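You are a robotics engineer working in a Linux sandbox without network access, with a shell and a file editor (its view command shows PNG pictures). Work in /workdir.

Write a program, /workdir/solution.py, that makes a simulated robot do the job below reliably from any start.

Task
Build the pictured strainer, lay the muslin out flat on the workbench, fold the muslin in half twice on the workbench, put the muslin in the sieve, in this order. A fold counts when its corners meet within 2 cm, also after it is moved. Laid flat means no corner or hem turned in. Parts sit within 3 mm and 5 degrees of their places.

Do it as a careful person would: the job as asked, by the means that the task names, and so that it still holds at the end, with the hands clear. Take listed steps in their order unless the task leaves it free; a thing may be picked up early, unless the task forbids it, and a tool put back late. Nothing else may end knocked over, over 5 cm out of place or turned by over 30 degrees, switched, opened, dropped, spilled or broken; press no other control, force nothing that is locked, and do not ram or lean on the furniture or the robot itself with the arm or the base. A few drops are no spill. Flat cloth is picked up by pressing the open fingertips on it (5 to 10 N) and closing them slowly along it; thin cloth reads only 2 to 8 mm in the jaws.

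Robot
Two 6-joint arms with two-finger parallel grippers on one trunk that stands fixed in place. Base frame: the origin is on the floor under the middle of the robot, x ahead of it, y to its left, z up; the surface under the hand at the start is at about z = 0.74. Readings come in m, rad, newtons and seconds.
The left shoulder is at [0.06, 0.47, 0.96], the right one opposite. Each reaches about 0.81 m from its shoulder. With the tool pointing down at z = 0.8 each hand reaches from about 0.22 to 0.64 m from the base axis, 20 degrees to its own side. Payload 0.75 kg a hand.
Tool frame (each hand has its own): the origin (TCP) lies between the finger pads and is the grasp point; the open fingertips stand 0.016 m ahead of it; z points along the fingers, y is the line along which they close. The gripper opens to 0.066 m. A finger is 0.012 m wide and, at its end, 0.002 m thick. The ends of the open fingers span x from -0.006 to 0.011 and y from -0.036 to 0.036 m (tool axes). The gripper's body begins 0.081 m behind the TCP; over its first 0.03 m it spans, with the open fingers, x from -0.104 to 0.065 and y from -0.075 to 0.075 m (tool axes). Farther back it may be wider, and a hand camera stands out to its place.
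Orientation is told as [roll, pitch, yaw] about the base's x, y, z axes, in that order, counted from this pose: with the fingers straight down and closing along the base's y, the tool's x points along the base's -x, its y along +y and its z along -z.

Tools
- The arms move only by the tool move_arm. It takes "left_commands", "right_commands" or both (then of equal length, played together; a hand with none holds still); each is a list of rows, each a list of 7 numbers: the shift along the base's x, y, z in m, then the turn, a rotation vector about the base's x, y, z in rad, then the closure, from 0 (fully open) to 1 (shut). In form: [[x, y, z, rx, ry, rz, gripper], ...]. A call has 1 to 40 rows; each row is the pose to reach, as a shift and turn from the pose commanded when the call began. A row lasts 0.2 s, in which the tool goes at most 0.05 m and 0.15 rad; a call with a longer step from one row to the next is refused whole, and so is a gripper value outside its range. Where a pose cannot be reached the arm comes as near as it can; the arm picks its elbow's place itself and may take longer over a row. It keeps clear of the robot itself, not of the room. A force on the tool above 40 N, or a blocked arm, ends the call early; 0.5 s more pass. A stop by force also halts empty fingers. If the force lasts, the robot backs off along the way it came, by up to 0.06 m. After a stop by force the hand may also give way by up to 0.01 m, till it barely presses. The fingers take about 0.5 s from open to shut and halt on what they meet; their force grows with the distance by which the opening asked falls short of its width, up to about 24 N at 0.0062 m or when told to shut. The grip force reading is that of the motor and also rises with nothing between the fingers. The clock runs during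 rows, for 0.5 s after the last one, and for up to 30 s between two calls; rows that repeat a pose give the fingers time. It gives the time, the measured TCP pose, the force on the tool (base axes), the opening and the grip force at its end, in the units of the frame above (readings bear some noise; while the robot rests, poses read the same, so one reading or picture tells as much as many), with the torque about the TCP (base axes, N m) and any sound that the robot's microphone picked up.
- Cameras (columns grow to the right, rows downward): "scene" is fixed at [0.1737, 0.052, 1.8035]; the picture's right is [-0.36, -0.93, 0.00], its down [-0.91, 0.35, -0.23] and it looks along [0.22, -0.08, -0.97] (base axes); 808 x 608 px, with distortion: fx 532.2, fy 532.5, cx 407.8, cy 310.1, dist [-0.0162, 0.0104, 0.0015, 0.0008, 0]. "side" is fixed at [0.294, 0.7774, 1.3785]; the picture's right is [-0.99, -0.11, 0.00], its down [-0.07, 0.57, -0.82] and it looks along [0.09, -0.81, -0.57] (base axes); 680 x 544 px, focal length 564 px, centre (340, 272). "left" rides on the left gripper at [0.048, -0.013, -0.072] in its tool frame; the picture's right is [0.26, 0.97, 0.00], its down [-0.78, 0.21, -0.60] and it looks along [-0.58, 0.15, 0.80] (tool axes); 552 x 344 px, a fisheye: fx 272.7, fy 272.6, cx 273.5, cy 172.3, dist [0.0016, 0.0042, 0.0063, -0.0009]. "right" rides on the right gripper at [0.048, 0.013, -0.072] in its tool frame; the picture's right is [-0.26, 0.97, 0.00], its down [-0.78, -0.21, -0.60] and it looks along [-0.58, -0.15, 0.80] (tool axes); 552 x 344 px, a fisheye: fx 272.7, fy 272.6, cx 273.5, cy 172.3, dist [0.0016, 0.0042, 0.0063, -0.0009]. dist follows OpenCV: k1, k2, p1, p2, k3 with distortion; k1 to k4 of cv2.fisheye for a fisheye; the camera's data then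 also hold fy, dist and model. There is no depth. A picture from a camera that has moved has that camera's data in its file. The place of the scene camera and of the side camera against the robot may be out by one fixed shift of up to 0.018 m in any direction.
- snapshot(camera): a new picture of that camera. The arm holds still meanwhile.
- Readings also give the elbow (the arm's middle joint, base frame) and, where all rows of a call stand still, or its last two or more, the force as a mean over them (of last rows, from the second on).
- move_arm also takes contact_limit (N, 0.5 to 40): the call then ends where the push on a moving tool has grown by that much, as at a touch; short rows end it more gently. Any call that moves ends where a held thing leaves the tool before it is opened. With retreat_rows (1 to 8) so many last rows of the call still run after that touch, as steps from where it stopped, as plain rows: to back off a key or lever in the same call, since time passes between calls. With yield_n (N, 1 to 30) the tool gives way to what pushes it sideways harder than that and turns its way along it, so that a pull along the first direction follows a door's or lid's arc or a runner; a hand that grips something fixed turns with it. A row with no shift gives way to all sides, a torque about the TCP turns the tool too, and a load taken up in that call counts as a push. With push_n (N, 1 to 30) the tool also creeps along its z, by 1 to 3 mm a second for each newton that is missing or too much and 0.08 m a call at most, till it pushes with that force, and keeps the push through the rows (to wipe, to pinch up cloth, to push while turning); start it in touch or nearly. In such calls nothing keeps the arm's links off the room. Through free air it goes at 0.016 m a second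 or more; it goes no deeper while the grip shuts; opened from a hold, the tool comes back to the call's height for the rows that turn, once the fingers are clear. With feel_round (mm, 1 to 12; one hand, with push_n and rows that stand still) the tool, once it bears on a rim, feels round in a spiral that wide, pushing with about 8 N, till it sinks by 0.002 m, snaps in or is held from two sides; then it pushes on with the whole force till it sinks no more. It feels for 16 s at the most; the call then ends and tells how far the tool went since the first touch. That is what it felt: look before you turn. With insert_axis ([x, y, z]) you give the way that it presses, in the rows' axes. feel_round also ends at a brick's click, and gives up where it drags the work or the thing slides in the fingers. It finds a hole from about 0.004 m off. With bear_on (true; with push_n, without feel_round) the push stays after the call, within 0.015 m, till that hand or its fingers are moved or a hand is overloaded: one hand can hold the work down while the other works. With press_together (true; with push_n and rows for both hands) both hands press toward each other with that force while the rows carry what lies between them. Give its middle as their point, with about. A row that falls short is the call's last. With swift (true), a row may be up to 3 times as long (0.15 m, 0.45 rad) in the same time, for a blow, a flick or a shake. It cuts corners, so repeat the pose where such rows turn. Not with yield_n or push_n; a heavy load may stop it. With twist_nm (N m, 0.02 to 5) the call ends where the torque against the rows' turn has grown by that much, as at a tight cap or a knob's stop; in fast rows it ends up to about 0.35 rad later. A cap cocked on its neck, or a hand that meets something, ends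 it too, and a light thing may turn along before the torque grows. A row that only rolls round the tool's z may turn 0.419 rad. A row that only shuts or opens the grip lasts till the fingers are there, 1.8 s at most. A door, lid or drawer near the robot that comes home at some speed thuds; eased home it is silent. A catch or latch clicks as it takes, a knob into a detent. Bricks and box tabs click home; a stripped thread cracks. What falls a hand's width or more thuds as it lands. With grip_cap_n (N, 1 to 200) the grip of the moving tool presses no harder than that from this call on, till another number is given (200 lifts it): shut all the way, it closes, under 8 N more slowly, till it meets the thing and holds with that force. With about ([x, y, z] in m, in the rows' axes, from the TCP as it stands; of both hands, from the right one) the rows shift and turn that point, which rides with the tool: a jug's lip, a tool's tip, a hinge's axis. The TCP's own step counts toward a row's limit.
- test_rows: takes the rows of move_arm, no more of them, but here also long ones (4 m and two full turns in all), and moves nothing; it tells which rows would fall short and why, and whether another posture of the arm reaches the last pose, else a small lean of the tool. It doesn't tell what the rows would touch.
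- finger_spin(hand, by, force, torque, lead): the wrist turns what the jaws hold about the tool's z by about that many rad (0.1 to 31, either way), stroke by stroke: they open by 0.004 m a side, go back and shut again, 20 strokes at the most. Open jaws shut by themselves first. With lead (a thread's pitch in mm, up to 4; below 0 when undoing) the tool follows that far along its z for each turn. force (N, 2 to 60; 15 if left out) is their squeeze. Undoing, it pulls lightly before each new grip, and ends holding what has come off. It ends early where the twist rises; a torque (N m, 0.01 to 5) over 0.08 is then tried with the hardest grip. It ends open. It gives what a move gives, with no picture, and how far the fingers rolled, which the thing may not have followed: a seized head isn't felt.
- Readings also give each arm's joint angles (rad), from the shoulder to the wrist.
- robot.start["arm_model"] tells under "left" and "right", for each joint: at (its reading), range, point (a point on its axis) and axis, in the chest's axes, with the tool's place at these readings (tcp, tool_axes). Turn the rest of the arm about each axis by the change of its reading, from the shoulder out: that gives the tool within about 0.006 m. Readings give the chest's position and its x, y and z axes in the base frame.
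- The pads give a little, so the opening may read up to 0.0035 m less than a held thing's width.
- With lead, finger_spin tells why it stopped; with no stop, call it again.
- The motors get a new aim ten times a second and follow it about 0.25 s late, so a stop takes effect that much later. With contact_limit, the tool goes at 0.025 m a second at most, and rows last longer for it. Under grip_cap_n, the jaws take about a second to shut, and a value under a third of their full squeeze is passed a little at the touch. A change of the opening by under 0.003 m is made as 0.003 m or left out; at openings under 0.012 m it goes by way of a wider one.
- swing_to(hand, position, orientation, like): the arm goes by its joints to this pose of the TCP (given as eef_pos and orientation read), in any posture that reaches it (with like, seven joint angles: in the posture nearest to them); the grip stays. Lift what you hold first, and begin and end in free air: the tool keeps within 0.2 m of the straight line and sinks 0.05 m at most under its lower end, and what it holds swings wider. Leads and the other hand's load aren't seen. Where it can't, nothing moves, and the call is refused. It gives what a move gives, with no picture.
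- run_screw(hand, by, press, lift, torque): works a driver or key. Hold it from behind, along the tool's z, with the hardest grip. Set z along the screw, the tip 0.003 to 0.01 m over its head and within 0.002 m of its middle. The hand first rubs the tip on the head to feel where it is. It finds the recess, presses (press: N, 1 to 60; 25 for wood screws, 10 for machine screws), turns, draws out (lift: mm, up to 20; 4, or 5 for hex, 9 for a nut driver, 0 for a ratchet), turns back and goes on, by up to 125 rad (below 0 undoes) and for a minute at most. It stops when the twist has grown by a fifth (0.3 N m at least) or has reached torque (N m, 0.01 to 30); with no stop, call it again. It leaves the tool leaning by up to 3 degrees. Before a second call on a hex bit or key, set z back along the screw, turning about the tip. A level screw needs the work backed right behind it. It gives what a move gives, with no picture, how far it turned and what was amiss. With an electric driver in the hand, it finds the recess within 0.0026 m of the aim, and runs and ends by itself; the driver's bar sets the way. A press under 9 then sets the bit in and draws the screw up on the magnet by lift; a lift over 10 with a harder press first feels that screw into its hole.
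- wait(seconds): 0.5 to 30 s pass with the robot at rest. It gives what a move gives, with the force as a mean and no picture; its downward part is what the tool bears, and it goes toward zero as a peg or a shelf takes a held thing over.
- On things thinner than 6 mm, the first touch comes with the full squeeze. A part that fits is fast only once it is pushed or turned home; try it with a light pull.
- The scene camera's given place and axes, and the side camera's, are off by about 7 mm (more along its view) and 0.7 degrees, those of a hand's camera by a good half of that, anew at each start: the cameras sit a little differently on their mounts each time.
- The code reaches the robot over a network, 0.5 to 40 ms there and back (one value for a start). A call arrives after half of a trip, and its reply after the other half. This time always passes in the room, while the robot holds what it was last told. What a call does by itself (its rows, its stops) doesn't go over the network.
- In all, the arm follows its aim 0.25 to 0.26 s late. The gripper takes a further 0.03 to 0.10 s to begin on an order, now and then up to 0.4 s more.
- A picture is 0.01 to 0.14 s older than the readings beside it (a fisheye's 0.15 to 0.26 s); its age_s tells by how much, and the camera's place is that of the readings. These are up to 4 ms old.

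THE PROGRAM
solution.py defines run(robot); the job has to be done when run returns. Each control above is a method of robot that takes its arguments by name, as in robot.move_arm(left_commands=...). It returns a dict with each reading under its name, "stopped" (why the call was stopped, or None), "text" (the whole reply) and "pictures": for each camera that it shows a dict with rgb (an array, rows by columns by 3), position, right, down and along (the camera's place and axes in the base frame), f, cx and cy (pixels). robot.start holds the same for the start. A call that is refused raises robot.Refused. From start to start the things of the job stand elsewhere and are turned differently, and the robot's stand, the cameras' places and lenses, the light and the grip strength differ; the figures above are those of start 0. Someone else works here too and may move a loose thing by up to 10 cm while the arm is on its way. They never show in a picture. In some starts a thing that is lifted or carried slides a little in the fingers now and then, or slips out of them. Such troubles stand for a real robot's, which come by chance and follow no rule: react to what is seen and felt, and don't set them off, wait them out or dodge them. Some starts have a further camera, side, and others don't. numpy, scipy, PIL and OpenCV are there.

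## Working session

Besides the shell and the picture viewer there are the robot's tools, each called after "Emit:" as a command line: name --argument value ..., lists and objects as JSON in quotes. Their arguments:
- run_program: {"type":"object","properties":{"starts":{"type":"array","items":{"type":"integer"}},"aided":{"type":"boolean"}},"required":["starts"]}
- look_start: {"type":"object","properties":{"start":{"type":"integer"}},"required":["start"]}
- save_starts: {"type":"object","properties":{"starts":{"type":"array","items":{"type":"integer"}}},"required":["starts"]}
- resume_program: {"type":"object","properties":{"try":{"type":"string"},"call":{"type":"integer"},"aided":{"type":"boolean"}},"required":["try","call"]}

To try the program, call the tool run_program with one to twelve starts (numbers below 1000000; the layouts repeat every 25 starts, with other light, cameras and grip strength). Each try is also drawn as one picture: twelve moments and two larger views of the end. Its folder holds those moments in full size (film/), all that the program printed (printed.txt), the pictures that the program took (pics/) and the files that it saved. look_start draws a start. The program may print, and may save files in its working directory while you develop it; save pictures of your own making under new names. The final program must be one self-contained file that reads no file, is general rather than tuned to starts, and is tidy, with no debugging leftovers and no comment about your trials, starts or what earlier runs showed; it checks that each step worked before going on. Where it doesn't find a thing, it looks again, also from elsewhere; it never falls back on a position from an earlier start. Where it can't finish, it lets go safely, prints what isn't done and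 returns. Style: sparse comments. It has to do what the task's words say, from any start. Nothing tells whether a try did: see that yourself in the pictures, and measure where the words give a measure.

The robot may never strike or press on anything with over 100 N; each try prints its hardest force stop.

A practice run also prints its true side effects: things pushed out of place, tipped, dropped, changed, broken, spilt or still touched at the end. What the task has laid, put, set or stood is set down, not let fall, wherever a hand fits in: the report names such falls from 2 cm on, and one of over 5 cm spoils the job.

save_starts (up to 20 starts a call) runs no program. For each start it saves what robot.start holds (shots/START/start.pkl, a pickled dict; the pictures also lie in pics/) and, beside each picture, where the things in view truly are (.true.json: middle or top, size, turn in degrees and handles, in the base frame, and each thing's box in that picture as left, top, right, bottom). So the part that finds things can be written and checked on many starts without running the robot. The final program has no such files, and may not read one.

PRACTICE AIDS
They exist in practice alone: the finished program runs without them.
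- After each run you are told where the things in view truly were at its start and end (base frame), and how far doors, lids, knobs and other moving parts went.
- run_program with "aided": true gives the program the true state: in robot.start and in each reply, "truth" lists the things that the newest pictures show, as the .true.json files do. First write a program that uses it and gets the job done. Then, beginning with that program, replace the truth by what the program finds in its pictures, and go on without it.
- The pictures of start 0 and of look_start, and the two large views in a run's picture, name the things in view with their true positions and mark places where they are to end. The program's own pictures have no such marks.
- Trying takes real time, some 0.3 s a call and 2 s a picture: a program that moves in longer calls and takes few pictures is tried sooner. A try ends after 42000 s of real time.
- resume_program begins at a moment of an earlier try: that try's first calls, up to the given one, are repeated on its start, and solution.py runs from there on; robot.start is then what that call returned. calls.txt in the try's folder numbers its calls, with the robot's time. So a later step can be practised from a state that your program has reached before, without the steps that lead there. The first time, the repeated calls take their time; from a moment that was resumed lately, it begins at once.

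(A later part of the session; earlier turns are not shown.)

Emit:
run_program --starts '[25,26,34,40,41,31,37,46]' --aided true

```text
start 25: the program ran to its end; ended at 476 s after 358 calls; force stops 1, the hardest at 40 N; side effects: none; picture: runs/063_start25/film.png
truly, at the start (base frame, m): bamboo leg middle [0.314, 0.178, 0.81], turned 91.0 degrees; bamboo leg middle [0.315, 0.118, 0.81], turned 91.0 degrees; bamboo leg middle [0.317, 0.058, 0.81], turned 91.0 degrees; bamboo leg middle [0.318, -0.002, 0.81], turned 91.0 degrees; sieve middle [0.529, 0.282, 0.772], turned -100.0 degrees; muslin middle [0.435, -0.242, 0.758], its own corners [[0.53, -0.269, 0.742], [0.497, -0.192, 0.741], [0.368, -0.155, 0.742], [0.414, -0.341, 0.741]], 26% lying open; workbench top [0.593, -0.23, 0.74], turned 91.0 degrees; sieve top [0.529, 0.282, 0.772], turned 80.0 degrees; parts board middle [0.44, 0.151, 0.75], turned -89.0 degrees; drip stand middle [0.478, 0.032, 0.771], turned -89.0 degrees; basket middle [0.384, -0.605, 0.765], turned -89.0 degrees
truly, at the end (base frame, m): bamboo leg middle [0.435, 0.173, 0.816], turned 97.0 degrees; bamboo leg middle [0.437, -0.003, 0.816], turned 80.0 degrees; sieve middle [0.525, 0.086, 0.883], turned -89.0 degrees; muslin middle [0.511, 0.017, 0.869], its own corners [[0.444, 0.118, 0.893], [0.454, -0.026, 0.785], [0.448, -0.015, 0.785], [0.457, 0.104, 0.884]], 29% lying open; workbench top [0.593, -0.23, 0.74], turned 91.0 degrees; sieve top [0.525, 0.086, 0.883], turned 91.0 degrees; basket middle [0.384, -0.605, 0.765], turned -89.0 degrees; parts board middle [0.44, 0.151, 0.75], turned -89.0 degrees; steel platter middle [0.559, -0.601, 0.752], turned -89.0 degrees; drip stand middle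 [0.524, 0.086, 0.771], turned -89.0 degrees; small balance middle [0.501, -0.817, 0.772], turned -89.0 degrees; yellow key middle [0.425, -0.869, 0.773], slid to -0.0 (shut 0.0, open 0.002)
truly, parts that move: yellow key slides from 0 (shut) to 2 (open) mm: -0 at the start, -0 to -0 on the way, -0 at the end

start 26: the program ran to its end; ended at 558 s after 400 calls; force stops 2, the hardest at 44 N; side effects: none; picture: runs/063_start26/film.png
truly, at the start (base frame, m): bamboo leg middle [0.395, 0.148, 0.81], turned 85.0 degrees; bamboo leg middle [0.391, 0.088, 0.81], turned 85.0 degrees; bamboo leg middle [0.386, 0.028, 0.81], turned 85.0 degrees; bamboo leg middle [0.381, -0.032, 0.81], turned 85.0 degrees; sieve middle [0.58, 0.251, 0.772], turned -92.0 degrees; muslin middle [0.426, -0.311, 0.761], its own corners [[0.517, -0.313, 0.748], [0.454, -0.26, 0.741], [0.347, -0.268, 0.742], [0.426, -0.421, 0.747]], 22% lying open; workbench top [0.63, -0.288, 0.74], turned 85.0 degrees; sieve top [0.58, 0.251, 0.772], turned 88.0 degrees; drip stand middle [0.543, -0.015, 0.771], turned -95.0 degrees; parts board middle [0.518, 0.108, 0.75], turned -95.0 degrees; basket middle [0.382, -0.639, 0.765], turned -95.0 degrees; steel platter middle [0.556, -0.653, 0.752], turned -95.0 degrees
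truly, at the end (base frame, m): bamboo leg middle [0.682, 0.131, 0.816], turned 141.0 degrees; bamboo leg middle [0.506, 0.133, 0.816], turned 96.0 degrees; bamboo leg middle [0.504, -0.043, 0.816], turned 78.0 degrees; bamboo leg middle [0.68, -0.045, 0.816], turned 68.0 degrees; sieve middle [0.594, 0.044, 0.883], turned -90.0 degrees; muslin middle [0.33, -0.183, 0.744], its own corners [[0.27, -0.12, 0.745], [0.275, -0.122, 0.745], [0.279, -0.113, 0.731], [0.267, -0.124, 0.728]], 25% lying open; workbench top [0.63, -0.288, 0.74], turned 85.0 degrees; sieve top [0.594, 0.044, 0.883], turned 90.0 degrees; basket middle [0.382, -0.639, 0.765], turned -95.0 degrees; parts board middle [0.518, 0.107, 0.75], turned -95.0 degrees; steel platter middle [0.556, -0.653, 0.752], turned -95.0 degrees; drip stand middle [0.593, 0.044, 0.771], turned -91.0 degrees; small balance middle [0.476, -0.862, 0.772], turned -95.0 degrees; yellow key middle [0.395, -0.906, 0.773], slid to -0.0 (shut 0.0, open 0.002)
truly, parts that move: yellow key slides from 0 (shut) to 2 (open) mm: -0 at the start, -0 to -0 on the way, -0 at the end

start 34: the program ran to its end; ended at 523 s after 374 calls; force stops 2, the hardest at 55 N; side effects: none; picture: runs/063_start34/film.png
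truly, at the start (base frame, m): bamboo leg middle [0.329, 0.134, 0.81], turned 85.0 degrees; bamboo leg middle [0.324, 0.074, 0.81], turned 85.0 degrees; bamboo leg middle [0.318, 0.014, 0.81], turned 85.0 degrees; bamboo leg middle [0.313, -0.046, 0.81], turned 85.0 degrees; sieve middle [0.579, 0.204, 0.772], turned -97.0 degrees; muslin middle [0.324, -0.352, 0.758], its own corners [[0.412, -0.332, 0.745], [0.351, -0.282, 0.741], [0.24, -0.344, 0.743], [0.33, -0.441, 0.74]], 21% lying open; workbench top [0.559, -0.304, 0.74], turned 85.0 degrees; sieve top [0.579, 0.204, 0.772], turned 83.0 degrees; drip stand middle [0.475, -0.031, 0.771], turned -95.0 degrees; parts board middle [0.451, 0.092, 0.75], turned -95.0 degrees; basket middle [0.306, -0.653, 0.765], turned -95.0 degrees; steel platter middle [0.481, -0.669, 0.752], turned -95.0 degrees
truly, at the end (base frame, m): bamboo leg middle [0.448, 0.124, 0.816], turned 90.0 degrees; bamboo leg middle [0.43, -0.051, 0.816], turned 66.0 degrees; bamboo leg middle [0.605, -0.069, 0.816], turned 62.0 degrees; sieve middle [0.527, 0.028, 0.883], turned -96.0 degrees; muslin middle [0.266, -0.212, 0.744], its own corners [[0.202, -0.144, 0.753], [0.212, -0.132, 0.751], [0.199, -0.164, 0.736], [0.203, -0.16, 0.737]], 28% lying open; workbench top [0.559, -0.304, 0.74], turned 85.0 degrees; sieve top [0.527, 0.028, 0.883], turned 84.0 degrees; basket middle [0.306, -0.653, 0.765], turned -95.0 degrees; parts board middle [0.451, 0.093, 0.75], turned -95.0 degrees; steel platter middle [0.481, -0.669, 0.752], turned -95.0 degrees; drip stand middle [0.527, 0.027, 0.771], turned -96.0 degrees; small balance middle [0.398, -0.877, 0.772], turned -95.0 degrees

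start 40: the program ran to its end; ended at 496 s after 327 calls; force stops 0; side effects: none; picture: runs/063_start40/film.png
truly, at the start (base frame, m): bamboo leg middle [0.337, 0.137, 0.81], turned 93.0 degrees; bamboo leg middle [0.34, 0.077, 0.81], turned 93.0 degrees; bamboo leg middle [0.343, 0.018, 0.81], turned 93.0 degrees; bamboo leg middle [0.345, -0.042, 0.81], turned 93.0 degrees; sieve middle [0.522, 0.253, 0.772], turned 98.0 degrees; muslin middle [0.522, -0.311, 0.764], its own corners [[0.613, -0.333, 0.741], [0.562, -0.274, 0.741], [0.469, -0.23, 0.785], [0.526, -0.384, 0.741]], 23% lying open; workbench top [0.624, -0.265, 0.74], turned 93.0 degrees; sieve top [0.522, 0.253, 0.772], turned -82.0 degrees; parts board middle [0.463, 0.113, 0.75], turned -87.0 degrees; drip stand middle [0.504, -0.005, 0.771], turned -87.0 degrees
truly, at the end (base frame, m): bamboo leg middle [0.63, 0.146, 0.816], turned 147.0 degrees; bamboo leg middle [0.455, 0.13, 0.816], turned 84.0 degrees; bamboo leg middle [0.471, -0.045, 0.816], turned 86.0 degrees; bamboo leg middle [0.646, -0.029, 0.816], turned 71.0 degrees; sieve middle [0.551, 0.051, 0.883], turned 95.0 degrees; muslin middle [0.338, -0.275, 0.748], its own corners [[0.303, -0.461, 0.75], [0.413, -0.3, 0.741], [0.244, -0.203, 0.73], [0.407, -0.225, 0.755]], 37% lying open; workbench top [0.624, -0.265, 0.74], turned 93.0 degrees; sieve top [0.551, 0.051, 0.883], turned 95.0 degrees; basket middle [0.422, -0.645, 0.765], turned -87.0 degrees; parts board middle [0.464, 0.114, 0.75], turned -88.0 degrees; steel platter middle [0.597, -0.637, 0.752], turned -87.0 degrees; drip stand middle [0.551, 0.051, 0.771], turned -85.0 degrees; small balance middle [0.543, -0.854, 0.772], turned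 -87.0 degrees; yellow key middle [0.468, -0.908, 0.773], slid to -0.0 (shut 0.0, open 0.002)
truly, parts that move: yellow key slides from 0 (shut) to 2 (open) mm: -0 at the start, -0 to -0 on the way, -0 at the end

start 41: the program ran to its end; ended at 450 s after 305 calls; force stops 0; side effects: none; picture: runs/063_start41/film.png
truly, at the start (base frame, m): bamboo leg middle [0.328, 0.351, 0.81], turned 93.0 degrees; bamboo leg middle [0.33, 0.291, 0.81], turned 93.0 degrees; bamboo leg middle [0.333, 0.231, 0.81], turned 93.0 degrees; bamboo leg middle [0.336, 0.171, 0.81], turned 93.0 degrees; sieve middle [0.512, 0.465, 0.772], turned -10.0 degrees; muslin middle [0.499, -0.123, 0.759], its own corners [[0.584, -0.092, 0.748], [0.516, -0.046, 0.741], [0.424, -0.097, 0.773], [0.525, -0.211, 0.74]], 21% lying open; workbench top [0.615, -0.052, 0.74], turned 93.0 degrees; sieve top [0.512, 0.465, 0.772], turned 170.0 degrees; drip stand middle [0.494, 0.208, 0.771], turned -87.0 degrees; parts board middle [0.454, 0.326, 0.75], turned -87.0 degrees; leaflet middle [0.778, 0.183, 0.873], turned -90.0 degrees; basket middle [0.412, -0.431, 0.765], turned -87.0 degrees
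truly, at the end (base frame, m): bamboo leg middle [0.585, 0.128, 0.816], turned 141.0 degrees; bamboo leg middle [0.577, 0.304, 0.816], turned 118.0 degrees; bamboo leg middle [0.41, 0.119, 0.816], turned 88.0 degrees; bamboo leg middle [0.401, 0.295, 0.816], turned 135.0 degrees; sieve middle [0.494, 0.211, 0.883], turned 3.0 degrees; muslin middle [0.388, -0.093, 0.745], its own corners [[0.534, -0.195, 0.746], [0.449, -0.021, 0.741], [0.296, -0.075, 0.755], [0.308, -0.208, 0.741]], 63% lying open; workbench top [0.615, -0.052, 0.74], turned 93.0 degrees; sieve top [0.494, 0.211, 0.883], turned 93.0 degrees; basket middle [0.412, -0.431, 0.765], turned -87.0 degrees; parts board middle [0.454, 0.326, 0.75], turned -88.0 degrees; steel platter middle [0.587, -0.424, 0.752], turned -87.0 degrees; drip stand middle [0.493, 0.211, 0.771], turned -87.0 degrees; small balance middle [0.533, -0.641, 0.772], turned -87.0 degrees; yellow key middle [0.458, -0.695, 0.773], slid to -0.0 (shut 0.0, open 0.002)
truly, parts that move: yellow key slides from 0 (shut) to 2 (open) mm: -0 at the start, -0 to -0 on the way, -0 at the end

start 31: the program ran to its end; ended at 499 s after 332 calls; force stops 0; side effects: none; picture: runs/063_start31/film.png
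truly, at the start (base frame, m): bamboo leg middle [0.317, 0.139, 0.81], turned 94.0 degrees; bamboo leg middle [0.321, 0.079, 0.81], turned 94.0 degrees; bamboo leg middle [0.325, 0.02, 0.81], turned 94.0 degrees; bamboo leg middle [0.328, -0.04, 0.81], turned 94.0 degrees; sieve middle [0.471, 0.239, 0.772], turned -86.0 degrees; muslin middle [0.464, -0.278, 0.761], its own corners [[0.551, -0.231, 0.747], [0.47, -0.208, 0.741], [0.379, -0.236, 0.746], [0.506, -0.35, 0.741]], 20% lying open; workbench top [0.612, -0.258, 0.74], turned 94.0 degrees; sieve top [0.471, 0.239, 0.772], turned 94.0 degrees; parts board middle [0.444, 0.117, 0.75], turned -86.0 degrees; drip stand middle [0.486, 0.0, 0.771], turned -86.0 degrees
truly, at the end (base frame, m): bamboo leg middle [0.611, 0.159, 0.816], turned 156.0 degrees; bamboo leg middle [0.435, 0.145, 0.816], turned 102.0 degrees; bamboo leg middle [0.449, -0.031, 0.816], turned 93.0 degrees; sieve middle [0.529, 0.064, 0.883], turned -85.0 degrees; muslin middle [0.381, -0.28, 0.742], its own corners [[0.506, -0.422, 0.741], [0.503, -0.148, 0.743], [0.332, -0.149, 0.742], [0.316, -0.414, 0.747]], 79% lying open; workbench top [0.612, -0.258, 0.74], turned 94.0 degrees; sieve top [0.529, 0.064, 0.883], turned 95.0 degrees; basket middle [0.417, -0.641, 0.765], turned -86.0 degrees; parts board middle [0.444, 0.117, 0.75], turned -86.0 degrees; steel platter middle [0.591, -0.63, 0.752], turned -86.0 degrees; drip stand middle [0.53, 0.064, 0.771], turned -85.0 degrees; small balance middle [0.542, -0.848, 0.772], turned -86.0 degrees; yellow key middle [0.467, -0.903, 0.773], slid to -0.0 (shut 0.0, open 0.002)
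truly, parts that move: yellow key slides from 0 (shut) to 2 (open) mm: -0 at the start, -0 to -0 on the way, -0 at the end

start 37: the program ran to its end; ended at 406 s after 307 calls; force stops 0; side effects: none; picture: runs/063_start37/film.png
truly, at the start (base frame, m): bamboo leg middle [0.353, 0.161, 0.81], turned 86.0 degrees; bamboo leg middle [0.348, 0.101, 0.81], turned 86.0 degrees; bamboo leg middle [0.344, 0.041, 0.81], turned 86.0 degrees; bamboo leg middle [0.339, -0.019, 0.81], turned 86.0 degrees; sieve middle [0.515, 0.276, 0.772], turned -7.0 degrees; muslin middle [0.388, -0.272, 0.76], its own corners [[0.469, -0.305, 0.743], [0.452, -0.231, 0.741], [0.343, -0.184, 0.741], [0.37, -0.362, 0.741]], 23% lying open; workbench top [0.589, -0.273, 0.74], turned 86.0 degrees; sieve top [0.515, 0.276, 0.772], turned 173.0 degrees; parts board middle [0.475, 0.121, 0.75], turned -94.0 degrees; drip stand middle [0.501, -0.001, 0.771], turned -94.0 degrees; steel platter middle [0.517, -0.639, 0.752], turned -94.0 degrees; basket middle [0.342, -0.626, 0.765], turned -94.0 degrees; leaflet middle [0.751, -0.092, 0.873], turned -93.0 degrees
truly, at the end (base frame, m): bamboo leg middle [0.65, 0.121, 0.816], turned 137.0 degrees; bamboo leg middle [0.476, 0.142, 0.816], turned 89.0 degrees; bamboo leg middle [0.455, -0.032, 0.816], turned 72.0 degrees; bamboo leg middle [0.63, -0.054, 0.816], turned 61.0 degrees; sieve middle [0.553, 0.044, 0.883], turned -7.0 degrees; muslin middle [0.557, 0.028, 0.888], its own corners [[0.492, 0.092, 0.898], [0.498, 0.087, 0.884], [0.505, 0.097, 0.895], [0.496, 0.098, 0.897]], 26% lying open; workbench top [0.589, -0.273, 0.74], turned 86.0 degrees; sieve top [0.553, 0.044, 0.883], turned 83.0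 degrees; basket middle [0.342, -0.626, 0.765], turned -94.0 degrees; parts board middle [0.475, 0.122, 0.75], turned -94.0 degrees; steel platter middle [0.517, -0.639, 0.752], turned -94.0 degrees; small balance middle [0.437, -0.849, 0.772], turned -94.0 degrees; drip stand middle [0.553, 0.044, 0.771], turned -97.0 degrees; yellow key middle [0.356, -0.892, 0.773], slid to -0.0 (shut 0.0, open 0.002)
truly, parts that move: yellow key slides from 0 (shut) to 2 (open) mm: -0 at the start, -0 to -0 on the way, -0 at the end

start 46: the program ran to its end; ended at 512 s after 352 calls; force stops 1, the hardest at 49 N; side effects: none; picture: runs/063_start46/film.png
truly, at the start (base frame, m): bamboo leg middle [0.302, 0.255, 0.81], turned 93.0 degrees; bamboo leg middle [0.305, 0.195, 0.81], turned 93.0 degrees; bamboo leg middle [0.308, 0.135, 0.81], turned 93.0 degrees; bamboo leg middle [0.311, 0.075, 0.81], turned 93.0 degrees; sieve middle [0.5, 0.386, 0.772], turned 174.0 degrees; muslin middle [0.452, -0.169, 0.762], its own corners [[0.538, -0.221, 0.745], [0.503, -0.106, 0.741], [0.405, -0.084, 0.743], [0.436, -0.254, 0.741]], 22% lying open; workbench top [0.591, -0.147, 0.74], turned 93.0 degrees; sieve top [0.5, 0.386, 0.772], turned -6.0 degrees; drip stand middle [0.469, 0.113, 0.771], turned -87.0 degrees; parts board middle [0.428, 0.231, 0.75], turned -87.0 degrees; basket middle [0.39, -0.527, 0.765], turned -87.0 degrees
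truly, at the end (base frame, m): bamboo leg middle [0.557, 0.029, 0.816], turned 150.0 degrees; bamboo leg middle [0.376, 0.2, 0.816], turned 97.0 degrees; bamboo leg middle [0.381, 0.024, 0.816], turned 84.0 degrees; sieve middle [0.467, 0.114, 0.883], turned -179.0 degrees; muslin middle [0.402, -0.201, 0.755], its own corners [[0.393, -0.236, 0.748], [0.489, -0.253, 0.757], [0.286, -0.1, 0.741], [0.369, -0.212, 0.741]], 26% lying open; workbench top [0.591, -0.147, 0.74], turned 93.0 degrees; sieve top [0.467, 0.114, 0.883], turned 91.0 degrees; basket middle [0.39, -0.527, 0.765], turned -87.0 degrees; parts board middle [0.428, 0.23, 0.75], turned -87.0 degrees; steel platter middle [0.565, -0.518, 0.752], turned -87.0 degrees; drip stand middle [0.466, 0.114, 0.771], turned -89.0 degrees; small balance middle [0.513, -0.736, 0.772], turned -87.0 degrees; yellow key middle [0.437, -0.79, 0.773], slid to -0.0 (shut 0.0, open 0.002)
truly, parts that move: yellow key slides from 0 (shut) to 2 (open) mm: -0 at the start, -0 to -0 on the way, -0 at the end
```

```bash
cd /workdir && cp -r src src_v11 && for r in 059_start30 060_start35 061_start38 062_start43; do echo "== $r"; grep -v -E "^strainer|land" runs/$r/log.txt | tr -s ' ' | sed 's/\[ /[/g' | cut -c1-170; done
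```

```text
== 059_start30
FOLD1 317 L [0 3] R [7 13] z [1 11 2 1] # 2
 folded [7 2 6 3] [5 0 0 0] [8 4 3 2]
 pinch B0 r2.0 t40 s0 # 5
 left behind 0.0 0.81
 stub [1 -5]
HELD2 332 [14 9] [-2 3] [20 -53] [22 -65] z [1 7 27 20] gap 72 74 # 11
RAW2 334 [14 9] [-3 3] [9 11] [1 12] z [1 1 8 9] gap 14 16 # 13
WIPED 341 [15 7] [-3 4] [9 12] [0 13] z [1 1 8 5] gap 15 17 # 15
WIPED 348 [19 7] [-3 3] [9 11] [-2 12] z [1 1 8 5] gap 14 16 # 17
FOLD2 351 [19 7] [-3 3] [9 11] [-2 12] z [1 1 8 5] gap 14 16 # 18
 tip [-14 9]
 refused [0.72 0.78 0.15 0. ] 156
 refused [0.62 0.7 0.1 0. ] 159
 refused [0.63 0.62 0.1 0. ] 161
 stance [0.53 0.54 0.05 0. ] [11 15 3 163] [-0. 0.22 -1.67]
 folded [9 8 6 3] [1 0 0 4] [12 2 4 13]
 slide 2 [-67 -8] 8 miss [1 1]
 jutted [2 2] true [18 -6] 7 # 20
 brink [13 18] # 21
 STOP 369.1 scoop<endgame<_run_code<_run in row 4 (left hand): the force on the tool 
 low [-10 9 2] tips [-18 -24 0] [-21 -21 1] [-11 -12 8] [-22 -13 4]
 STOP 370.1 scoop<endgame<_run_code<_run in row 3 (left hand): the force on the tool 
 low [-10 8 2] tips [-18 -24 0] [-21 -21 1] [-11 -12 8] [-22 -13 4]
 STOP 371.1 scoop<endgame<_run_code<_run in row 3 (left hand): the force on the tool 
 low [-2 -8 2] tips [-17 -24 0] [-21 -21 1] [-13 -10 6] [-21 -13 3]
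 scooped 1.5 [24 7 6] [25 10 3] [16 11 -8] [21 3 -16] # 25
UP 379 [-19 39] [44 -84] [-21 -74] [5 -52] z [126 17 155 397] gap 95 383 # 26
DOWN 387 [159 28] [71 31] [86 44] [-42 182] z [56 6 115 159] gap 189 243 # 29
END 393 [-40 -144] [79 15] [83 13] [-2 123] z [2 2 52 144] gap 139 196 # 31
== 060_start35
FOLD1 353 L [5 0] R [9 21] z [3 4 2 1] # 2
 folded [4 3 5 2] [0 0 0 0] [2 3 3 2]
 pinch B0 r2.9 t47 s0 # 5
 left behind 0.0 1.0
 stub [1 -5]
HELD2 368 [11 0] [4 0] [19 -27] [8 -55] z [2 3 35 6] gap 56 56 # 11
RAW2 370 [10 0] [5 0] [12 -2] [12 -47] z [1 2 13 32] gap 48 57 # 13
WIPED 377 [13 -2] [1 2] [14 -3] [-2 1] z [1 1 7 20] gap 16 21 # 15
WIPED 384 [18 -1] [0 2] [13 -4] [-4 4] z [1 1 6 7] gap 18 18 # 17
FOLD2 387 [18 -1] [0 2] [13 -4] [-4 4] z [1 1 6 7] gap 18 18 # 18
 tip [-11 -1]
 refused [0.61 0.78 0.15 0. ] 151
 refused [0.61 0.7 0.15 0. ] 154
 refused [0.62 0.62 0.15 0. ] 158
 refused [0.53 0.54 0.1 0. ] 161
 refused [0.54 0.5 0.1 0. ] 163
 refused [0.22 0.54 0.1 -0.3 ] 166
 stance [0.46 0.5 0.15 -0.2 ] [13 12 2 168] [-0.24 0.52 -1.46]
 folded [0 6 2 3] [0 0 0 1] [4 2 3 9]
 slide 2 [-76 7] 5 miss [1 1]
 jutted [-2 -2] true [10 0] 7 # 20
 brink [0 4] # 21
 low [-12 13 -13] tips [-13 -5 0] [-14 -3 0] [0 -6 6] [-18 0 7]
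 low [-13 -1 -13] tips [-13 -5 0] [-14 -3 0] [0 -6 6] [-18 0 7]
 low [-5 -3 -2] tips [-13 -5 -1] [-13 -4 0] [-1 -6 6] [-18 -1 7]
 scooped 2.0 [9 18 2] [7 2 -3] [-3 1 -3] [13 2 -12] # 25
UP 416 [-100 16] [80 -42] [86 -36] [82 -38] z [151 381 373 391] gap 93 256 # 26
DOWN 423 [194 65] [-55 140] [-44 143] [-61 146] z [79 154 153 163] gap 158 179 # 29
END 429 [4 -114] [-58 143] [-46 140] [-64 143] z [78 147 151 158] gap 157 176 # 31
== 061_start38
FOLD1 366 L [9 4] R [13 11] z [3 5 2 1] # 2
 folded [8 0 4 2] [5 0 0 0] [7 3 2 3]
 pinch B0 r3.1 t44 s0 # 5
 left behind 0.0 1.0
 stub [2 -3]
HELD2 381 [-7 -9] [9 6] [14 -50] [11 -55] z [3 8 21 9] gap 62 62 # 11
RAW2 383 [-7 -9] [9 6] [11 -42] [4 -49] z [3 8 23 5] gap 55 55 # 13
WIPED 390 [-5 -8] [4 9] [-1 7] [-3 6] z [1 3 16 17] gap 9 18 # 15
WIPED 397 [-3 -5] [4 8] [-3 7] [-5 7] z [1 2 14 15] gap 9 16 # 17
FOLD2 400 [-3 -5] [4 8] [-3 7] [-5 7] z [1 2 14 15] gap 9 16 # 18
 tip [-14 1]
 refused [0.53 0.78 0.15 0. ] 148
 refused [0.53 0.74 0.15 0. ] 150
 refused [0.53 0.7 0.15 0. ] 152
 refused [0.44 0.62 0.1 0. ] 155
 refused [0.45 0.58 0.1 0. ] 157
 refused [0.46 0.54 0.1 0. ] 159
 refused [0.47 0.5 0.1 0. ] 162
 stance [0.03 0.5 0.05 -0.3 ] [17 13 2 165] [-0.33 0.54 -1.08]
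 folded [6 3 4 8] [0 0 0 4] [7 3 3 12]
 slide 2 [-50 8] 4 miss [2 1]
 jutted [1 -1] true [15 -2] 7 # 20
 brink [18 13] # 21
 low [-18 9 3] tips [-26 -16 -2] [-23 -8 1] [-30 -8 12] [-32 -9 13]
 STOP 419.2 scoop<endgame<_run_code<_run in row 2 (left hand): the force on the tool 
 STOP 420.3 scoop<endgame<_run_code<_run in row 1 (left hand): the force on the tool 
 low [-15 0 3] tips [-26 -16 -2] [-23 -8 1] [-30 -8 12] [-32 -9 13]
 low [-8 -7 3] tips [-26 -16 -2] [-24 -10 2] [-30 -11 13] [-33 -11 14]
 scooped 5.0 [24 2 6] [22 6 -1] [28 -3 -9] [31 -3 -13] # 25
UP 429 [-78 24] [73 -38] [68 -56] [71 -55] z [161 390 403 405] gap 89 260 # 26
DOWN 437 [167 71] [-26 153] [-55 143] [-55 141] z [88 149 164 167] gap 155 171 # 29
END 443 [-22 -113] [-26 147] [-57 142] [-59 141] z [88 144 150 151] gap 153 166 # 31
== 062_start43
FOLD1 370 L [7 1] R [-1 19] z [4 13 10 1] # 2
 folded [4 5 7 1] [0 0 0 0] [1 -1 3 2]
 pinch B0 r2.7 t49 s0 # 5
 left behind 0.07 0.29
 stub [-1 -5]
HELD2 385 [3 -4] [4 1] [9 -48] [14 -56] z [4 12 28 11] gap 57 58 # 11
RAW2 386 [3 -3] [3 2] [5 -4] [6 -7] z [1 8 16 26] gap 9 27 # 13
WIPED 394 [4 -1] [3 4] [4 0] [3 -3] z [1 5 13 20] gap 7 19 # 15
WIPED 400 [7 1] [2 4] [3 2] [1 0] z [1 4 11 16] gap 4 15 # 17
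FOLD2 403 [7 1] [2 4] [3 2] [1 0] z [1 4 11 16] gap 4 15 # 18
 tip [-8 -7]
 refused [0.66 0.7 0.2 0. ] 146
 refused [0.57 0.62 0.15 0. ] 149
 refused [0.58 0.58 0.15 0. ] 151
 refused [0.49 0.54 0.15 -0.1 ] 156
 stance [0.38 0.58 0.2 -0.3 ] [18 16 5 160] [-0.41 0.53 -1.26]
 folded [10 4 2 3] [2 0 0 0] [10 2 3 6]
 slide 2 [-64 11] 5 miss [1 1]
 jutted [-4 -2] true [6 5] 7 # 20
 brink [19 14] # 21
 low [-17 5 6] tips [-36 -10 -7] [-35 -6 -5] [-36 -8 3] [-38 -10 11]
 STOP 422.6 scoop<endgame<_run_code<_run in row 2 (left hand): the force on the tool 
 STOP 423.7 scoop<endgame<_run_code<_run in row 1 (left hand): the force on the tool 
 low [-14 -6 6] tips [-36 -11 -7] [-36 -8 -5] [-36 -11 4] [-38 -12 13]
 low [-9 -11 5] tips [-37 -15 -6] [-35 -13 -4] [-36 -15 5] [-39 -18 14]
 scooped 2.2 [32 22 11] [29 24 6] [32 10 -5] [35 10 -10] # 25
UP 432 [-49 12] [18 12] [30 -24] [26 -27] z [123 124 383 397] gap 40 277 # 26
DOWN 441 [167 125] [3 5] [-1 147] [-4 148] z [44 43 156 164] gap 148 191 # 29
END 447 [-78 -110] [2 5] [0 139] [-3 143] z [44 43 154 156] gap 143 182 # 31
```

```bash
cd /workdir && for s in 25 26 34 37; do echo "== $s"; grep -v -E "^strainer|land|refused|held|hang" runs/063_start$s/log.txt | tr -s ' ' | sed 's/\[ /[/g' | cut -c1-130 | tr '\n' ';' ; echo; done
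```

```text
== 25
built 227;home [-204 -166];state 245 0.26 # 82; spread 1; slide 2 [-82 2] 0 miss [4 3]; slide 2 [-7 13] 0 miss [2 2]; pinch H0 l2.2 t17 s18 r1.5 t9 s5 # 89; stretch [1, 3, 10] 237;state 295 0.79 41/29z12 71/75z1 4/4z1 31/26z3 at [5 29] # 92; slide 2 [-51 -29] 0 miss [4 2]; slide 4 [96 0] 0 miss [2 0];state 316 0.86 14/3z8 66/67z11 8/7z1 6/5z4 at [56 -7] # 93; slide 2 [-105 7] 0 miss [5 3]; slide 4 [96 0] 0 miss [3 0];state 338 0.96 4/5z9 7/10z11 2/5z1 7/6z4 at [13 -40] # 94; slide 2 [-5 43] 0 miss [1 1];state 349 0.98 5/4z9 8/10z11 4/5z1 6/3z4 at [7 -1] # 95; pinch H0 l1.8 t17 s-5 r0.0 t20 s5 # 99; pinch H1 r0.0 t19 s5 # 101; pinch H2 r2.5 t6 s5 # 103; half [1 0] seen [12 -9 23 -283] off [9 1 8 3] # 104;RAW1 392 L [-2 -3] R [30 23] z [1 15 9 1] # 113; folded [4 -1 7 1] [0 0 0 5] [6 3 1 6]; pinch B0 r2.7 t45 s0 # 116; left behind 0.0 0.15; stub [1 -7];HELD2 413 [16 -14] [1 5] [12 -37] [13 -60] z [1 11 35 14] gap 66 66 # 122;RAW2 414 [16 -14] [-1 4] [5 -2] [-2 3] z [1 10 11 26] gap 9 25 # 124;WIPED 422 [19 -15] [-1 5] [6 -2] [-5 5] z [1 8 7 20] gap 13 20 # 126;WIPED 429 [21 -14] [-1 6] [6 -1] [-8 6] z [1 6 6 10] gap 16 16 # 128;FOLD2 432 [21 -14] [-1 6] [6 -1] [-8 6] z [1 6 6 10] gap 16 16 # 129; tip [-12 -1]; stance [0.51 0.54 0.2 -0.2 ] [15 14 3 159] [-0.22 0.62 -1.56]; folded [7 4 3 10] [4 0 0 4] [9 3 2 9]; slide 2 [-62 20] 6 miss [2 2]; jutted [-1 0] true [13 2] 7 # 131; brink [12 16] # 132; low [-13 6 5] tips [-21 -14 -5] [-25 -9 0] [-17 -15 2] [-32 -9 7]; STOP 452.9 scoop<endgame<_run_code<_run in row 3 (left hand): the force on the tool ; low [-11 0 5] tips [-21 -14 -5] [-25 -9 0] [-17 -15 2] [-32 -9 7]; low [-7 -8 5] tips [-21 -14 -5] [-26 -9 2] [-17 -21 3] [-31 -10 14]; scooped 2.0 [18 24 11] [20 27 5] [18 5 8] [27 2 -22] # 136;UP 462 [-52 4] [30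 11] [41 -31] [41 -15] z [143 145 385 403] gap 52 264 # 137;DOWN 470 [181 106] [-6 12] [11 133] [1 145] z [45 45 151 174] gap 145 194 # 140;END 476 [-73 -110] [-6 11] [6 130] [-7 144] z [45 45 144 153] gap 144 180 # 142;
== 26
 SHORT 83.7 clear_off<plant_leg<legs<_ru right row 5: the arm is stretched; s;built 239;home [-216 -142];state 257 0.22 # 88; spread 1; slide 2 [-23 112] 0 miss [3 4]; pinch H0 l1.7 t3 s-5 r2.0 t14 s5 # 94; stretch [2, 10] 238;state 298 0.7 84/71z9 94/98z1 5/10z1 13/6z12 at [-42 28] # 97; slide 2 [-11 -28] 0 miss [2 5]; slide 4 [89 0] 0 miss [3 0];state 319 0.75 66/61z11 90/103z1 4/9z1 13/8z12 at [67 32] # 98; slide 2 [-93 -32] 0 miss [3 1]; slide 4 [85 0] 0 miss [1 1];state 340 0.75 62/54z10 88/107z1 5/8z1 13/6z12 at [37 -25] # 99; slide 2 [13 28] 0 miss [2 0];state 350 0.74 66/57z11 92/117z1 3/9z1 13/4z12 at [47 1] # 100; slide 2 [10 -2] 0 miss [0 0];state 360 0.75 63/55z11 90/113z1 6/8z1 13/6z12 at [50 0] # 101; spread 1; slide 2 [-41 40] 0 miss [2 2]; STOP 379.1 stroke<pinch<take<take_edge< in row 10 (left hand): the force on the tool; STOP 380.4 stroke<pinch<take<take_edge< in row 3 (left hand): the force on the tool ; pinch H0 l1.7 t6 s18 r1.7 t13 s5 # 107; stretch [0, -1, -1, -1, 0, -1] 349;state 403 0.45 # 110; spread -1; pinch T0 l1.7 t18 s108 r1.7 t28 s-5 # 115; stretch [13] 222;state 435 0.85 16/15z16 54/100z7 10/6z1 19/7z4 at [-4 23] # 118; slide 2 [-34 -23] 0 miss [7 4]; slide 4 [95 0] 0 miss [3 1];state 456 0.95 6/6z13 9/7z1 5/10z1 11/7z4 at [24 -35] # 119; slide 2 [-17 37] 0 miss [1 -1];state 467 0.96 4/4z12 8/6z1 6/8z1 9/2z5 at [10 -2] # 120; pinch H0 l1.7 t20 s18 r1.7 t11 s5 # 124; half [6 0] seen [18 -9 21 -282] off [11 -6 12 2] # 125;RAW1 492 L [10 2] R [3 13] z [10 15 2 1] # 134; folded [-1 3 10 -4] [0 0 5 16] [0 4 4 3]; pinch B0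 r5.3 t46 s0 # 137; left behind 0.01 0.0; stub [1 0];HELD2 512 [15 3] [8 8] [26 -50] [26 -56] z [10 14 34 27] gap 66 67 # 143;RAW2 513 [16 3] [9 9] [11 2] [12 3] z [11 11 22 27] gap 13 20 # 145;WIPED 520 [15 2] [11 12] [13 3] [10 4] z [10 8 19 21] gap 16 16 # 147;WIPED 527 [16 3] [13 12] [14 3] [10 5] z [9 3 15 17] gap 18 19 # 149;FOLD2 530 [16 3] [13 12] [14 3] [10 5] z [9 3 15 17] gap 18 19 # 150; tip [5 -14]; stance [0.46 0.98 0. 0. ] [8 23 19 171] [0. -0.13 -1.57]; folded [7 7 2 -3] [4 0 0 5] [13 3 6 10]; slide 2 [-63 7] 6 miss [0 1]; jutted [-6 -4] true [-1 10] 8 # 152; slide 2 [5 3] -1 miss [2 1]; jutted [-1 0] true [-1 15] 7 # 153;FAIL Slip() [('run', 2536), ('endgame', 2517), ('scoop', 2327), ('see_brink', 2293)];
== 34
built 245;home [-208 -142];state 263 0.21 # 88; spread 1; slide 2 [15 138] 0 miss [3 2]; slide 2 [-16 45] 0 miss [1 4]; pinch H0 l1.8 t11 s-56 r2.2 t7 s5 # 95; stretch [1, 3, 8] 240;state 318 0.9 8/10z3 17/15z23 3/6z1 29/30z3 at [10 13] # 98; slide 2 [-59 -13] 0 miss [4 2]; slide 4 [93 0] 0 miss [2 2];state 337 0.95 8/2z3 5/10z21 4/5z1 19/20z15 at [23 -23] # 99; slide 2 [-7 26] 0 miss [3 1];state 348 0.96 7/4z3 5/9z20 4/4z1 20/21z15 at [18 -2] # 100; relay B; pinch H0 l0.0 t12 s108 r1.8 t14 s-5 # 104; STOP 365.2 stroke<pinch<take<take_edge< in row 10 (left hand): the force on the tool; pinch H1 l0.0 t21 s102 # 106; pinch H2 l2.2 t11 s108 # 108; stretch [6, 13] 225; STOP 388.8 release<put_down<flatten<_ru in row 2 (right hand): the force on the tool; SHORT 391.9 visit<withdraw<put_down<flat left row 3: joint 6 at its end (1 i;state 402 0.96 8/6z16 2/8z1 3/10z1 6/3z1 at [-33 10] # 111; slide 2 [-52 -15] 0 miss [5 4]; slide 4 [92 0] 0 miss [4 1];state 420 0.98 0/3z8 0/9z1 3/9z1 2/4z2 at [2 -14] # 112; pinch H0 l2.2 t10 s-5 r1.4 t6 s5 # 116; half [18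 0] seen [33 26 -1 -244] off [17 -3 9 -1] # 117; half [16 0] seen [27 21 -5 -249] off [17 -2 9 0] # 118; half [16 0] seen [29 20 -1 -251] off [16 -2 8 0] # 119;RAW1 463 L [1 -5] R [15 7] z [9 12 2 1] # 128; folded [4 2 7 1] [10 0 0 1] [-1 0 3 3]; pinch B0 r1.9 t23 s0 # 131; left behind 0.09 0.06; stub [4 -5];HELD2 484 [34 19] [3 -5] [39 -47] [23 -76] z [6 9 34 9] gap 79 79 # 137;RAW2 485 [33 19] [3 -4] [29 -23] [10 -63] z [2 5 33 8] gap 64 64 # 139;WIPED 492 [36 21] [-5 -3] [23 12] [6 0] z [3 3 24 27] gap 32 38 # 141;WIPED 500 [35 16] [-5 -2] [14 21] [2 16] z [2 1 25 20] gap 30 39 # 143;FOLD2 503 [35 16] [-5 -2] [14 21] [2 16] z [2 1 25 20] gap 30 39 # 144; tip [-9 4]; stance [0.77 0.58 0.35 -0.3 ] [15 15 5 147] [-0.46 0.52 -1.46]; folded [-9 6 8 6] [1 0 0 2] [5 3 3 3]; slide 2 [-70 -18] 12 miss [1 1]; jutted [-4 -5] true [8 -6] 9 # 146;FAIL Slip() [('run', 2536), ('endgame', 2517), ('scoop', 2327), ('see_brink', 2293)];
== 37
built 212;home [-216 -142];state 230 0.23 # 76; spread 1; slide 2 [-63 38] 0 miss [5 2]; slide 2 [-2 28] 0 miss [1 1]; pinch H0 l2.2 t19 s18 r2.2 t10 s5 # 83; stretch [2, 8] 217;state 278 0.65 76/41z11 94/89z1 59/32z1 16/42z1 at [3 41] # 86; slide 2 [-22 -41] 0 miss [5 5]; slide 4 [78 0] 0 miss [2 2];state 298 0.93 7/2z11 2/8z13 4/3z1 8/7z5 at [7 -25] # 87; pinch H0 l2.5 t11 s1 r1.5 t17 s5 # 91; half [5 0] seen [25 24 -7 -243] off [11 2 7 2] # 92;RAW1 323 L [-2 -7] R [-1 9] z [1 13 15 3] # 101; folded [-3 9 10 -12] [0 0 8 0] [4 1 2 1]; pinch B0 r4.3 t52 s0 # 104; left behind 0.02 0.76; stub [2 -1];HELD2 343 [37 23] [7 -2] [10 -22] [45 -50] z [1 13 42 39] gap 67 77 # 110;RAW2 345 [37 23] [8 -1] [4 4] [8 -3] z [1 13 11 26] gap 9 27 # 112;WIPED 352 [39 22] [5 5] [0 6] [-3 1] z [1 11 13 14] gap 9 13 # 114;WIPED 359 [40 18] [5 6] [0 6] [-3 0] z [1 8 9 11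] gap 11 11 # 116;FOLD2 362 [40 18] [5 6] [0 6] [-3 0] z [1 8 9 11] gap 11 11 # 117; tip [-8 4]; stance [0.7 0.66 0.15 0. ] [11 21 9 154] [-0. 0.33 -1.81]; folded [7 7 -1 2] [0 0 0 0] [5 2 4 6]; slide 2 [-63 -18] 14 miss [1 1]; jutted [-3 -1] true [11 -3] 7 # 119; brink [-1 5] # 120; low [-10 12 -20] tips [-10 -8 -6] [-10 -1 8] [-15 -3 8] [-16 -10 9]; low [-12 -9 -21] tips [-10 -8 -6] [-10 -1 8] [-15 -3 8] [-16 -10 9]; low [-2 -13 3] tips [-4 -15 8] [-4 -4 17] [-10 -5 20] [-13 -12 20]; scooped 4.0 [3 1 -5] [-2 0 -16] [7 1 -23] [14 -5 -22] # 124;UP 393 [3 -40] [4 12] [-3 15] [-5 8] z [376 381 390 395] gap 15 21 # 125;DOWN 401 [220 222] [3 9] [-7 10] [-11 2] z [159 170 175 177] gap 16 21 # 128;END 406 [-58 38] [6 11] [-3 11] [-6 4] z [144 155 157 158] gap 14 17 # 130;
```

```bash
cd /workdir && for s in 40 41 31 46; do echo "== $s"; grep -v -E "^strainer|land|refused|held" runs/063_start$s/log.txt | tr -s ' ' | sed 's/\[ /[/g' | cut -c1-130 | tr '\n' ';' ; echo; done; ls -l --time-style=+%H:%M runs/059_start30/log.txt runs/060*/log.txt runs/061*/log.txt runs/062*/log.txt runs/063*/log.txt runs/063_start25/state.pkl | awk '{print $6,$7}' | tr '\n' ' '
```

```text
== 40
built 242;home [-216 -142];state 260 0.23 # 89; spread 1; slide 2 [-173 66] 0 miss [4 2]; pinch H0 l1.5 t2 s-17 r1.5 t8 s5 # 95; stretch [0, 2, 8] 243; hang [255 233] f 13 6;state 299 0.82 40/42z4 59/52z4 5/5z1 25/57z1 at [6 28] # 98; slide 2 [-43 -28] 0 miss [3 1]; slide 4 [96 0] 0 miss [2 0];state 319 0.93 13/12z3 7/9z12 5/4z1 30/69z1 at [47 -20] # 99; slide 2 [-12 23] 0 miss [3 1];state 330 0.93 9/9z3 9/8z11 5/4z1 30/67z1 at [40 -3] # 100; slide 2 [-8 4] 0 miss [5 0];state 340 0.94 9/8z3 9/9z11 5/4z1 30/68z1 at [40 -2] # 101; spread 1; slide 2 [-41 16] 0 miss [2 3]; pinch H0 l1.8 t10 s-5 r1.8 t13 s5 # 107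; stretch [0, 0, 1, 1, 1, 2, 2] 352; hang [239 250] f 10 4;state 382 0.54 125/333z1 78/5z1 22/42z1 70/3z1 at [-179 -179] # 110; slide 2 [0 139] 0 miss [0 -3]; slide 4 [187 0] 0 miss [4 3];state 407 0.51 # 111; spread -1; slide 2 [-139 -38] 0 miss [5 2]; pinch T0 l1.8 t106 s108 r1.5 t14 s-5 # 117; stretch [19] 161; hang [183 225] f 12 10;state 453 0.42 # 120; spread -1; pinch T0 l2.7 t50 s108 r1.5 t20 s-5 # 125; stretch [2, 1, 2, 1, 3, 8] 300; hang [224 231] f -8 4;FAIL Failure('time') [('run', 2535), ('flatten', 2158), ('dev_state', 2467)];
== 41
built 197;home [-216 -210];state 200 0.21 # 75; spread 1; pinch H0 l0.0 t30 s18 r1.9 t15 s5 # 80; SLIP;state 218 0.22 # 81; spread -1; pinch T0 l1.5 t13 s77 r0.0 t39 s-79 # 86; pinch T1 r1.6 t28 s-85 # 88; stretch [-1, 0, -1, -1, -1] 292; hang [241 233] f 12 4;state 266 0.45 # 91; spread -1; pinch T0 l2.2 t18 s5 r2.4 t18 s-5 # 96; stretch [1, 13] 225; hang [235 240] f 0 12;state 302 0.79 64/77z29 70/86z4 -2/6z14 19/26z1 at [-50 22] # 99; slide 2 [-20 -22] 0 miss [4 2]; slide 4 [77 0] 0 miss [3 -1];state 322 0.78 68/81z30 70/88z4 0/10z5 23/29z1 at [47 31] # 100; slide 2 [-85 -31] 0 miss [5 3]; slide 4 [95 0] 0 miss [3 -1];state 342 0.79 66/80z30 70/88z4 0/6z4 22/29z1 at [61 -12] # 101; relay B; pinch H0 l2.7 t30 s-7 r1.6 t13 s18 # 105; stretch [7] 196; hang [199 236] f 7 18;state 371 0.62 95/113z42 72/59z4 -1/8z5 77/95z2 at [-56 41] # 108; slide 2 [-23 -41] 0 miss [5 2]; slide 4 [87 0] 0 miss [1 -1];state 391 0.63 95/118z36 69/59z2 0/8z5 79/98z1 at [48 39] # 109; slide 2 [-103 -39] 0 miss [7 2]; slide 4 [88 0] 0 miss [5 -1];state 412 0.66 94/120z31 64/49z1 1/8z4 74/86z1 at [127 38] # 110; relay A; pinch H0 l0.7 t40 s-108 r1.8 t9 s5 # 114; pinch H1 l2.2 t41 s-108 # 116; stretch [8] 202; hang [171 223] f 9 13;FAIL Failure('time') [('run',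 2535), ('flatten', 2158), ('dev_state', 2467)];
== 31
built 239;home [-216 -142];state 257 0.2 # 87; spread 1; slide 2 [-83 80] 0 miss [5 1]; pinch H0 l0.0 t25 s-5 r1.9 t34 s5 # 93; pinch H1 l2.1 t29 s7 # 95; stretch [1, 2, 7] 244; hang [217 210] f 19 3;state 308 0.77 76/70z7 77/100z17 4/5z1 7/5z4 at [-56 -3] # 98; slide 4 [63 3] 0 miss [1 1];state 323 0.77 72/72z6 75/100z17 3/8z1 7/6z4 at [2 0] # 99; slide 2 [-75 0] 0 miss [7 3]; slide 4 [80 0] 0 miss [2 1];state 344 0.78 71/72z6 75/100z17 4/8z1 7/7z4 at [10 4] # 100; slide 2 [-4 -6] 0 miss [5 3];state 354 0.79 73/76z8 76/104z12 3/6z1 7/5z4 at [9 3] # 101; slide 2 [-2 -6] 0 miss [2 3];state 363 0.79 74/78z9 76/102z13 3/5z1 7/5z4 at [8 1] # 102; spread 1; slide 2 [-44 3] 0 miss [1 0]; pinch H0 l2.3 t21 s-5 r1.5 t25 s5 # 108; stretch [1, 2, 11] 255; hang [185 217] f 8 6;state 401 0.74 2104/106z5 78/94z9 3/5z1 3/5z4 at [-80 -5] # 111; slide 4 [88 -13] 0 miss [3 1];state 416 0.78 74/84z6 74/93z10 5/8z1 7/6z3 at [9 -11] # 112; slide 2 [-89 1] 0 miss [3 3]; slide 4 [88 0] 0 miss [3 0];state 438 0.78 73/84z6 74/93z10 4/7z1 7/5z3 at [9 -10] # 113; slide 2 [-2 -4] 0 miss [3 2];state 448 0.78 74/84z6 74/92z11 4/7z1 7/5z3 at [8 -10] # 114; slide 2 [-1 -4] 0 miss [0 3];state 458 0.78 75/85z6 75/93z11 3/6z1 6/4z3 at [8 -10] # 115; spread 1; slide 2 [-47 5] 0 miss [4 1]; pinch H0 l2.3 t23 s-1 r1.9 t19 s5 # 121; stretch [1, 2, 10] 259; hang [200 197] f 7 5;FAIL Failure('time') [('run', 2535), ('flatten', 2158), ('dev_state', 2467)];
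== 46
built 252;home [-192 -182];state 255 0.22 # 100; spread 1; pinch H0 l0.0 t36 s-108 r1.2 t27 s5 # 105; STOP 271.5 stroke<pinch<take<take_edge< in row 9 (left hand): the force on the tool ; pinch H1 l0.0 t39 s-108 # 107; SLIP;state 281 0.23 # 108; spread -1; slide 2 [-69 60] 0 miss [4 -1]; pinch T0 l2.1 t16 s5 r3.0 t17 s-5 # 114; stretch [0, 0, -2, 0, 0, 0] 314; hang [244 246] f 0 1;state 333 0.48 # 117; spread -1; pinch T0 l1.8 t21 s-12 r1.8 t21 s-5 # 122; stretch [1, 6, 15] 248; hang [210 225] f -3 9;state 369 0.83 48/39z12 62/92z3 6/9z10 19/32z1 at [-9 6] # 125; slide 2 [-61 -6] 0 miss [0 0]; slide 4 [92 0] 0 miss [3 -2];state 389 0.84 44/39z17 59/90z2 6/8z10 17/32z1 at [27 -1] # 126; slide 2 [-95 1] 0 miss [2 1]; slide 4 [94 0] 0 miss [2 -1];state 410 0.84 43/39z16 57/89z2 7/8z10 17/33z1 at [10 -16] # 127; relay B; pinch H0 l1.5 t22 s-18 r2.7 t7 s-5 # 131; stretch [5, 14] 231; hang [237 229] f 6 13;state 438 0.77 71/63z33 48/53z2 4/5z1 55/74z2 at [-33 13] # 134; slide 2 [-62 -13] 0 miss [4 0]; slide 4 [103 0] 0 miss [3 -1];state 459 0.86 49/46z1 16/24z16 5/6z1 56/76z7 at [9 0] # 135; slide 2 [-107 0] 0 miss [4 2]; slide 4 [104 0] 0 miss [3 1];state 481 0.88 47/47z1 16/25z16 4/6z1 54/71z7 at [38 11] # 136; relay A; pinch H0 l1.8 t8 s1 r1.2 t12 s5 # 140; SLIP;FAIL Failure('time') [('run', 2535), ('flatten', 2158), ('dev_state', 2467)];
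11:00 runs/059_start30/log.txt 11:29 runs/060_start35/log.txt 12:00 runs/061_start38/log.txt 12:28 runs/062_start43/log.txt 12:57 runs/063_start25/log.txt 12:31 runs/063_start25/state.pkl 13:01 runs/063_start26/log.txt 12:57 runs/063_start31/log.txt 12:59 runs/063_start34/log.txt 12:52 runs/063_start37/log.txt 12:58 runs/063_start40/log.txt 12:57 runs/063_start41/log.txt 13:01 runs/063_start46/log.txt 
```

```bash
cd /workdir; cat tags.py; python3 tags.py 3 1.0 059_start30,060_start35,061_start38,062_start43,063_start25,063_start26,063_start34,063_start37 brink
```

```text
import sys,glob
from devlib import *
# tags.py cols scale run tag,tag [zoom]
cols=int(sys.argv[1]);sc=float(sys.argv[2]);tags=sys.argv[4].split(',');ims=[];lab=[];zoom=len(sys.argv)>5
for run in sys.argv[3].split(','):
  for k in range(1,len(glob.glob(f'/workdir/runs/{run}/snap*.pkl'))+1):
    cam,tag,_,_=pickle.load(open(f'/workdir/runs/{run}/snap{k:03d}.pkl','rb'))
    if not any(t in cam+':'+tag for t in tags): continue
    v=vw(run,k);im=v.rgb[...,::-1].copy();m=muslin(v.truth)
    if v.cam in('left','right'):
        im=im[::-1,::-1].copy()
        if zoom: im=cv2.resize(im[150:322,138:414],(552,344),interpolation=cv2.INTER_CUBIC)
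    elif m:
        u=v.project(np.array(m['centre']));w,h=(368,230) if v.cam=='side' else (184,115) if zoom else (276,172)
        x,y=int(np.clip(u[0]-w/2,0,v.w-w)),int(np.clip(u[1]-h/2,0,v.h-h));im=cv2.resize(im[y:y+h,x:x+w],(552,344),interpolation=cv2.INTER_CUBIC)
    else: im=cv2.resize(im,(552,344))
    ims.append(im);lab.append(f'{run[9:]} {k} {v.cam} {v.tag}')
sheet(ims,cols,'/workdir/v/a.png',sc,lab)
```

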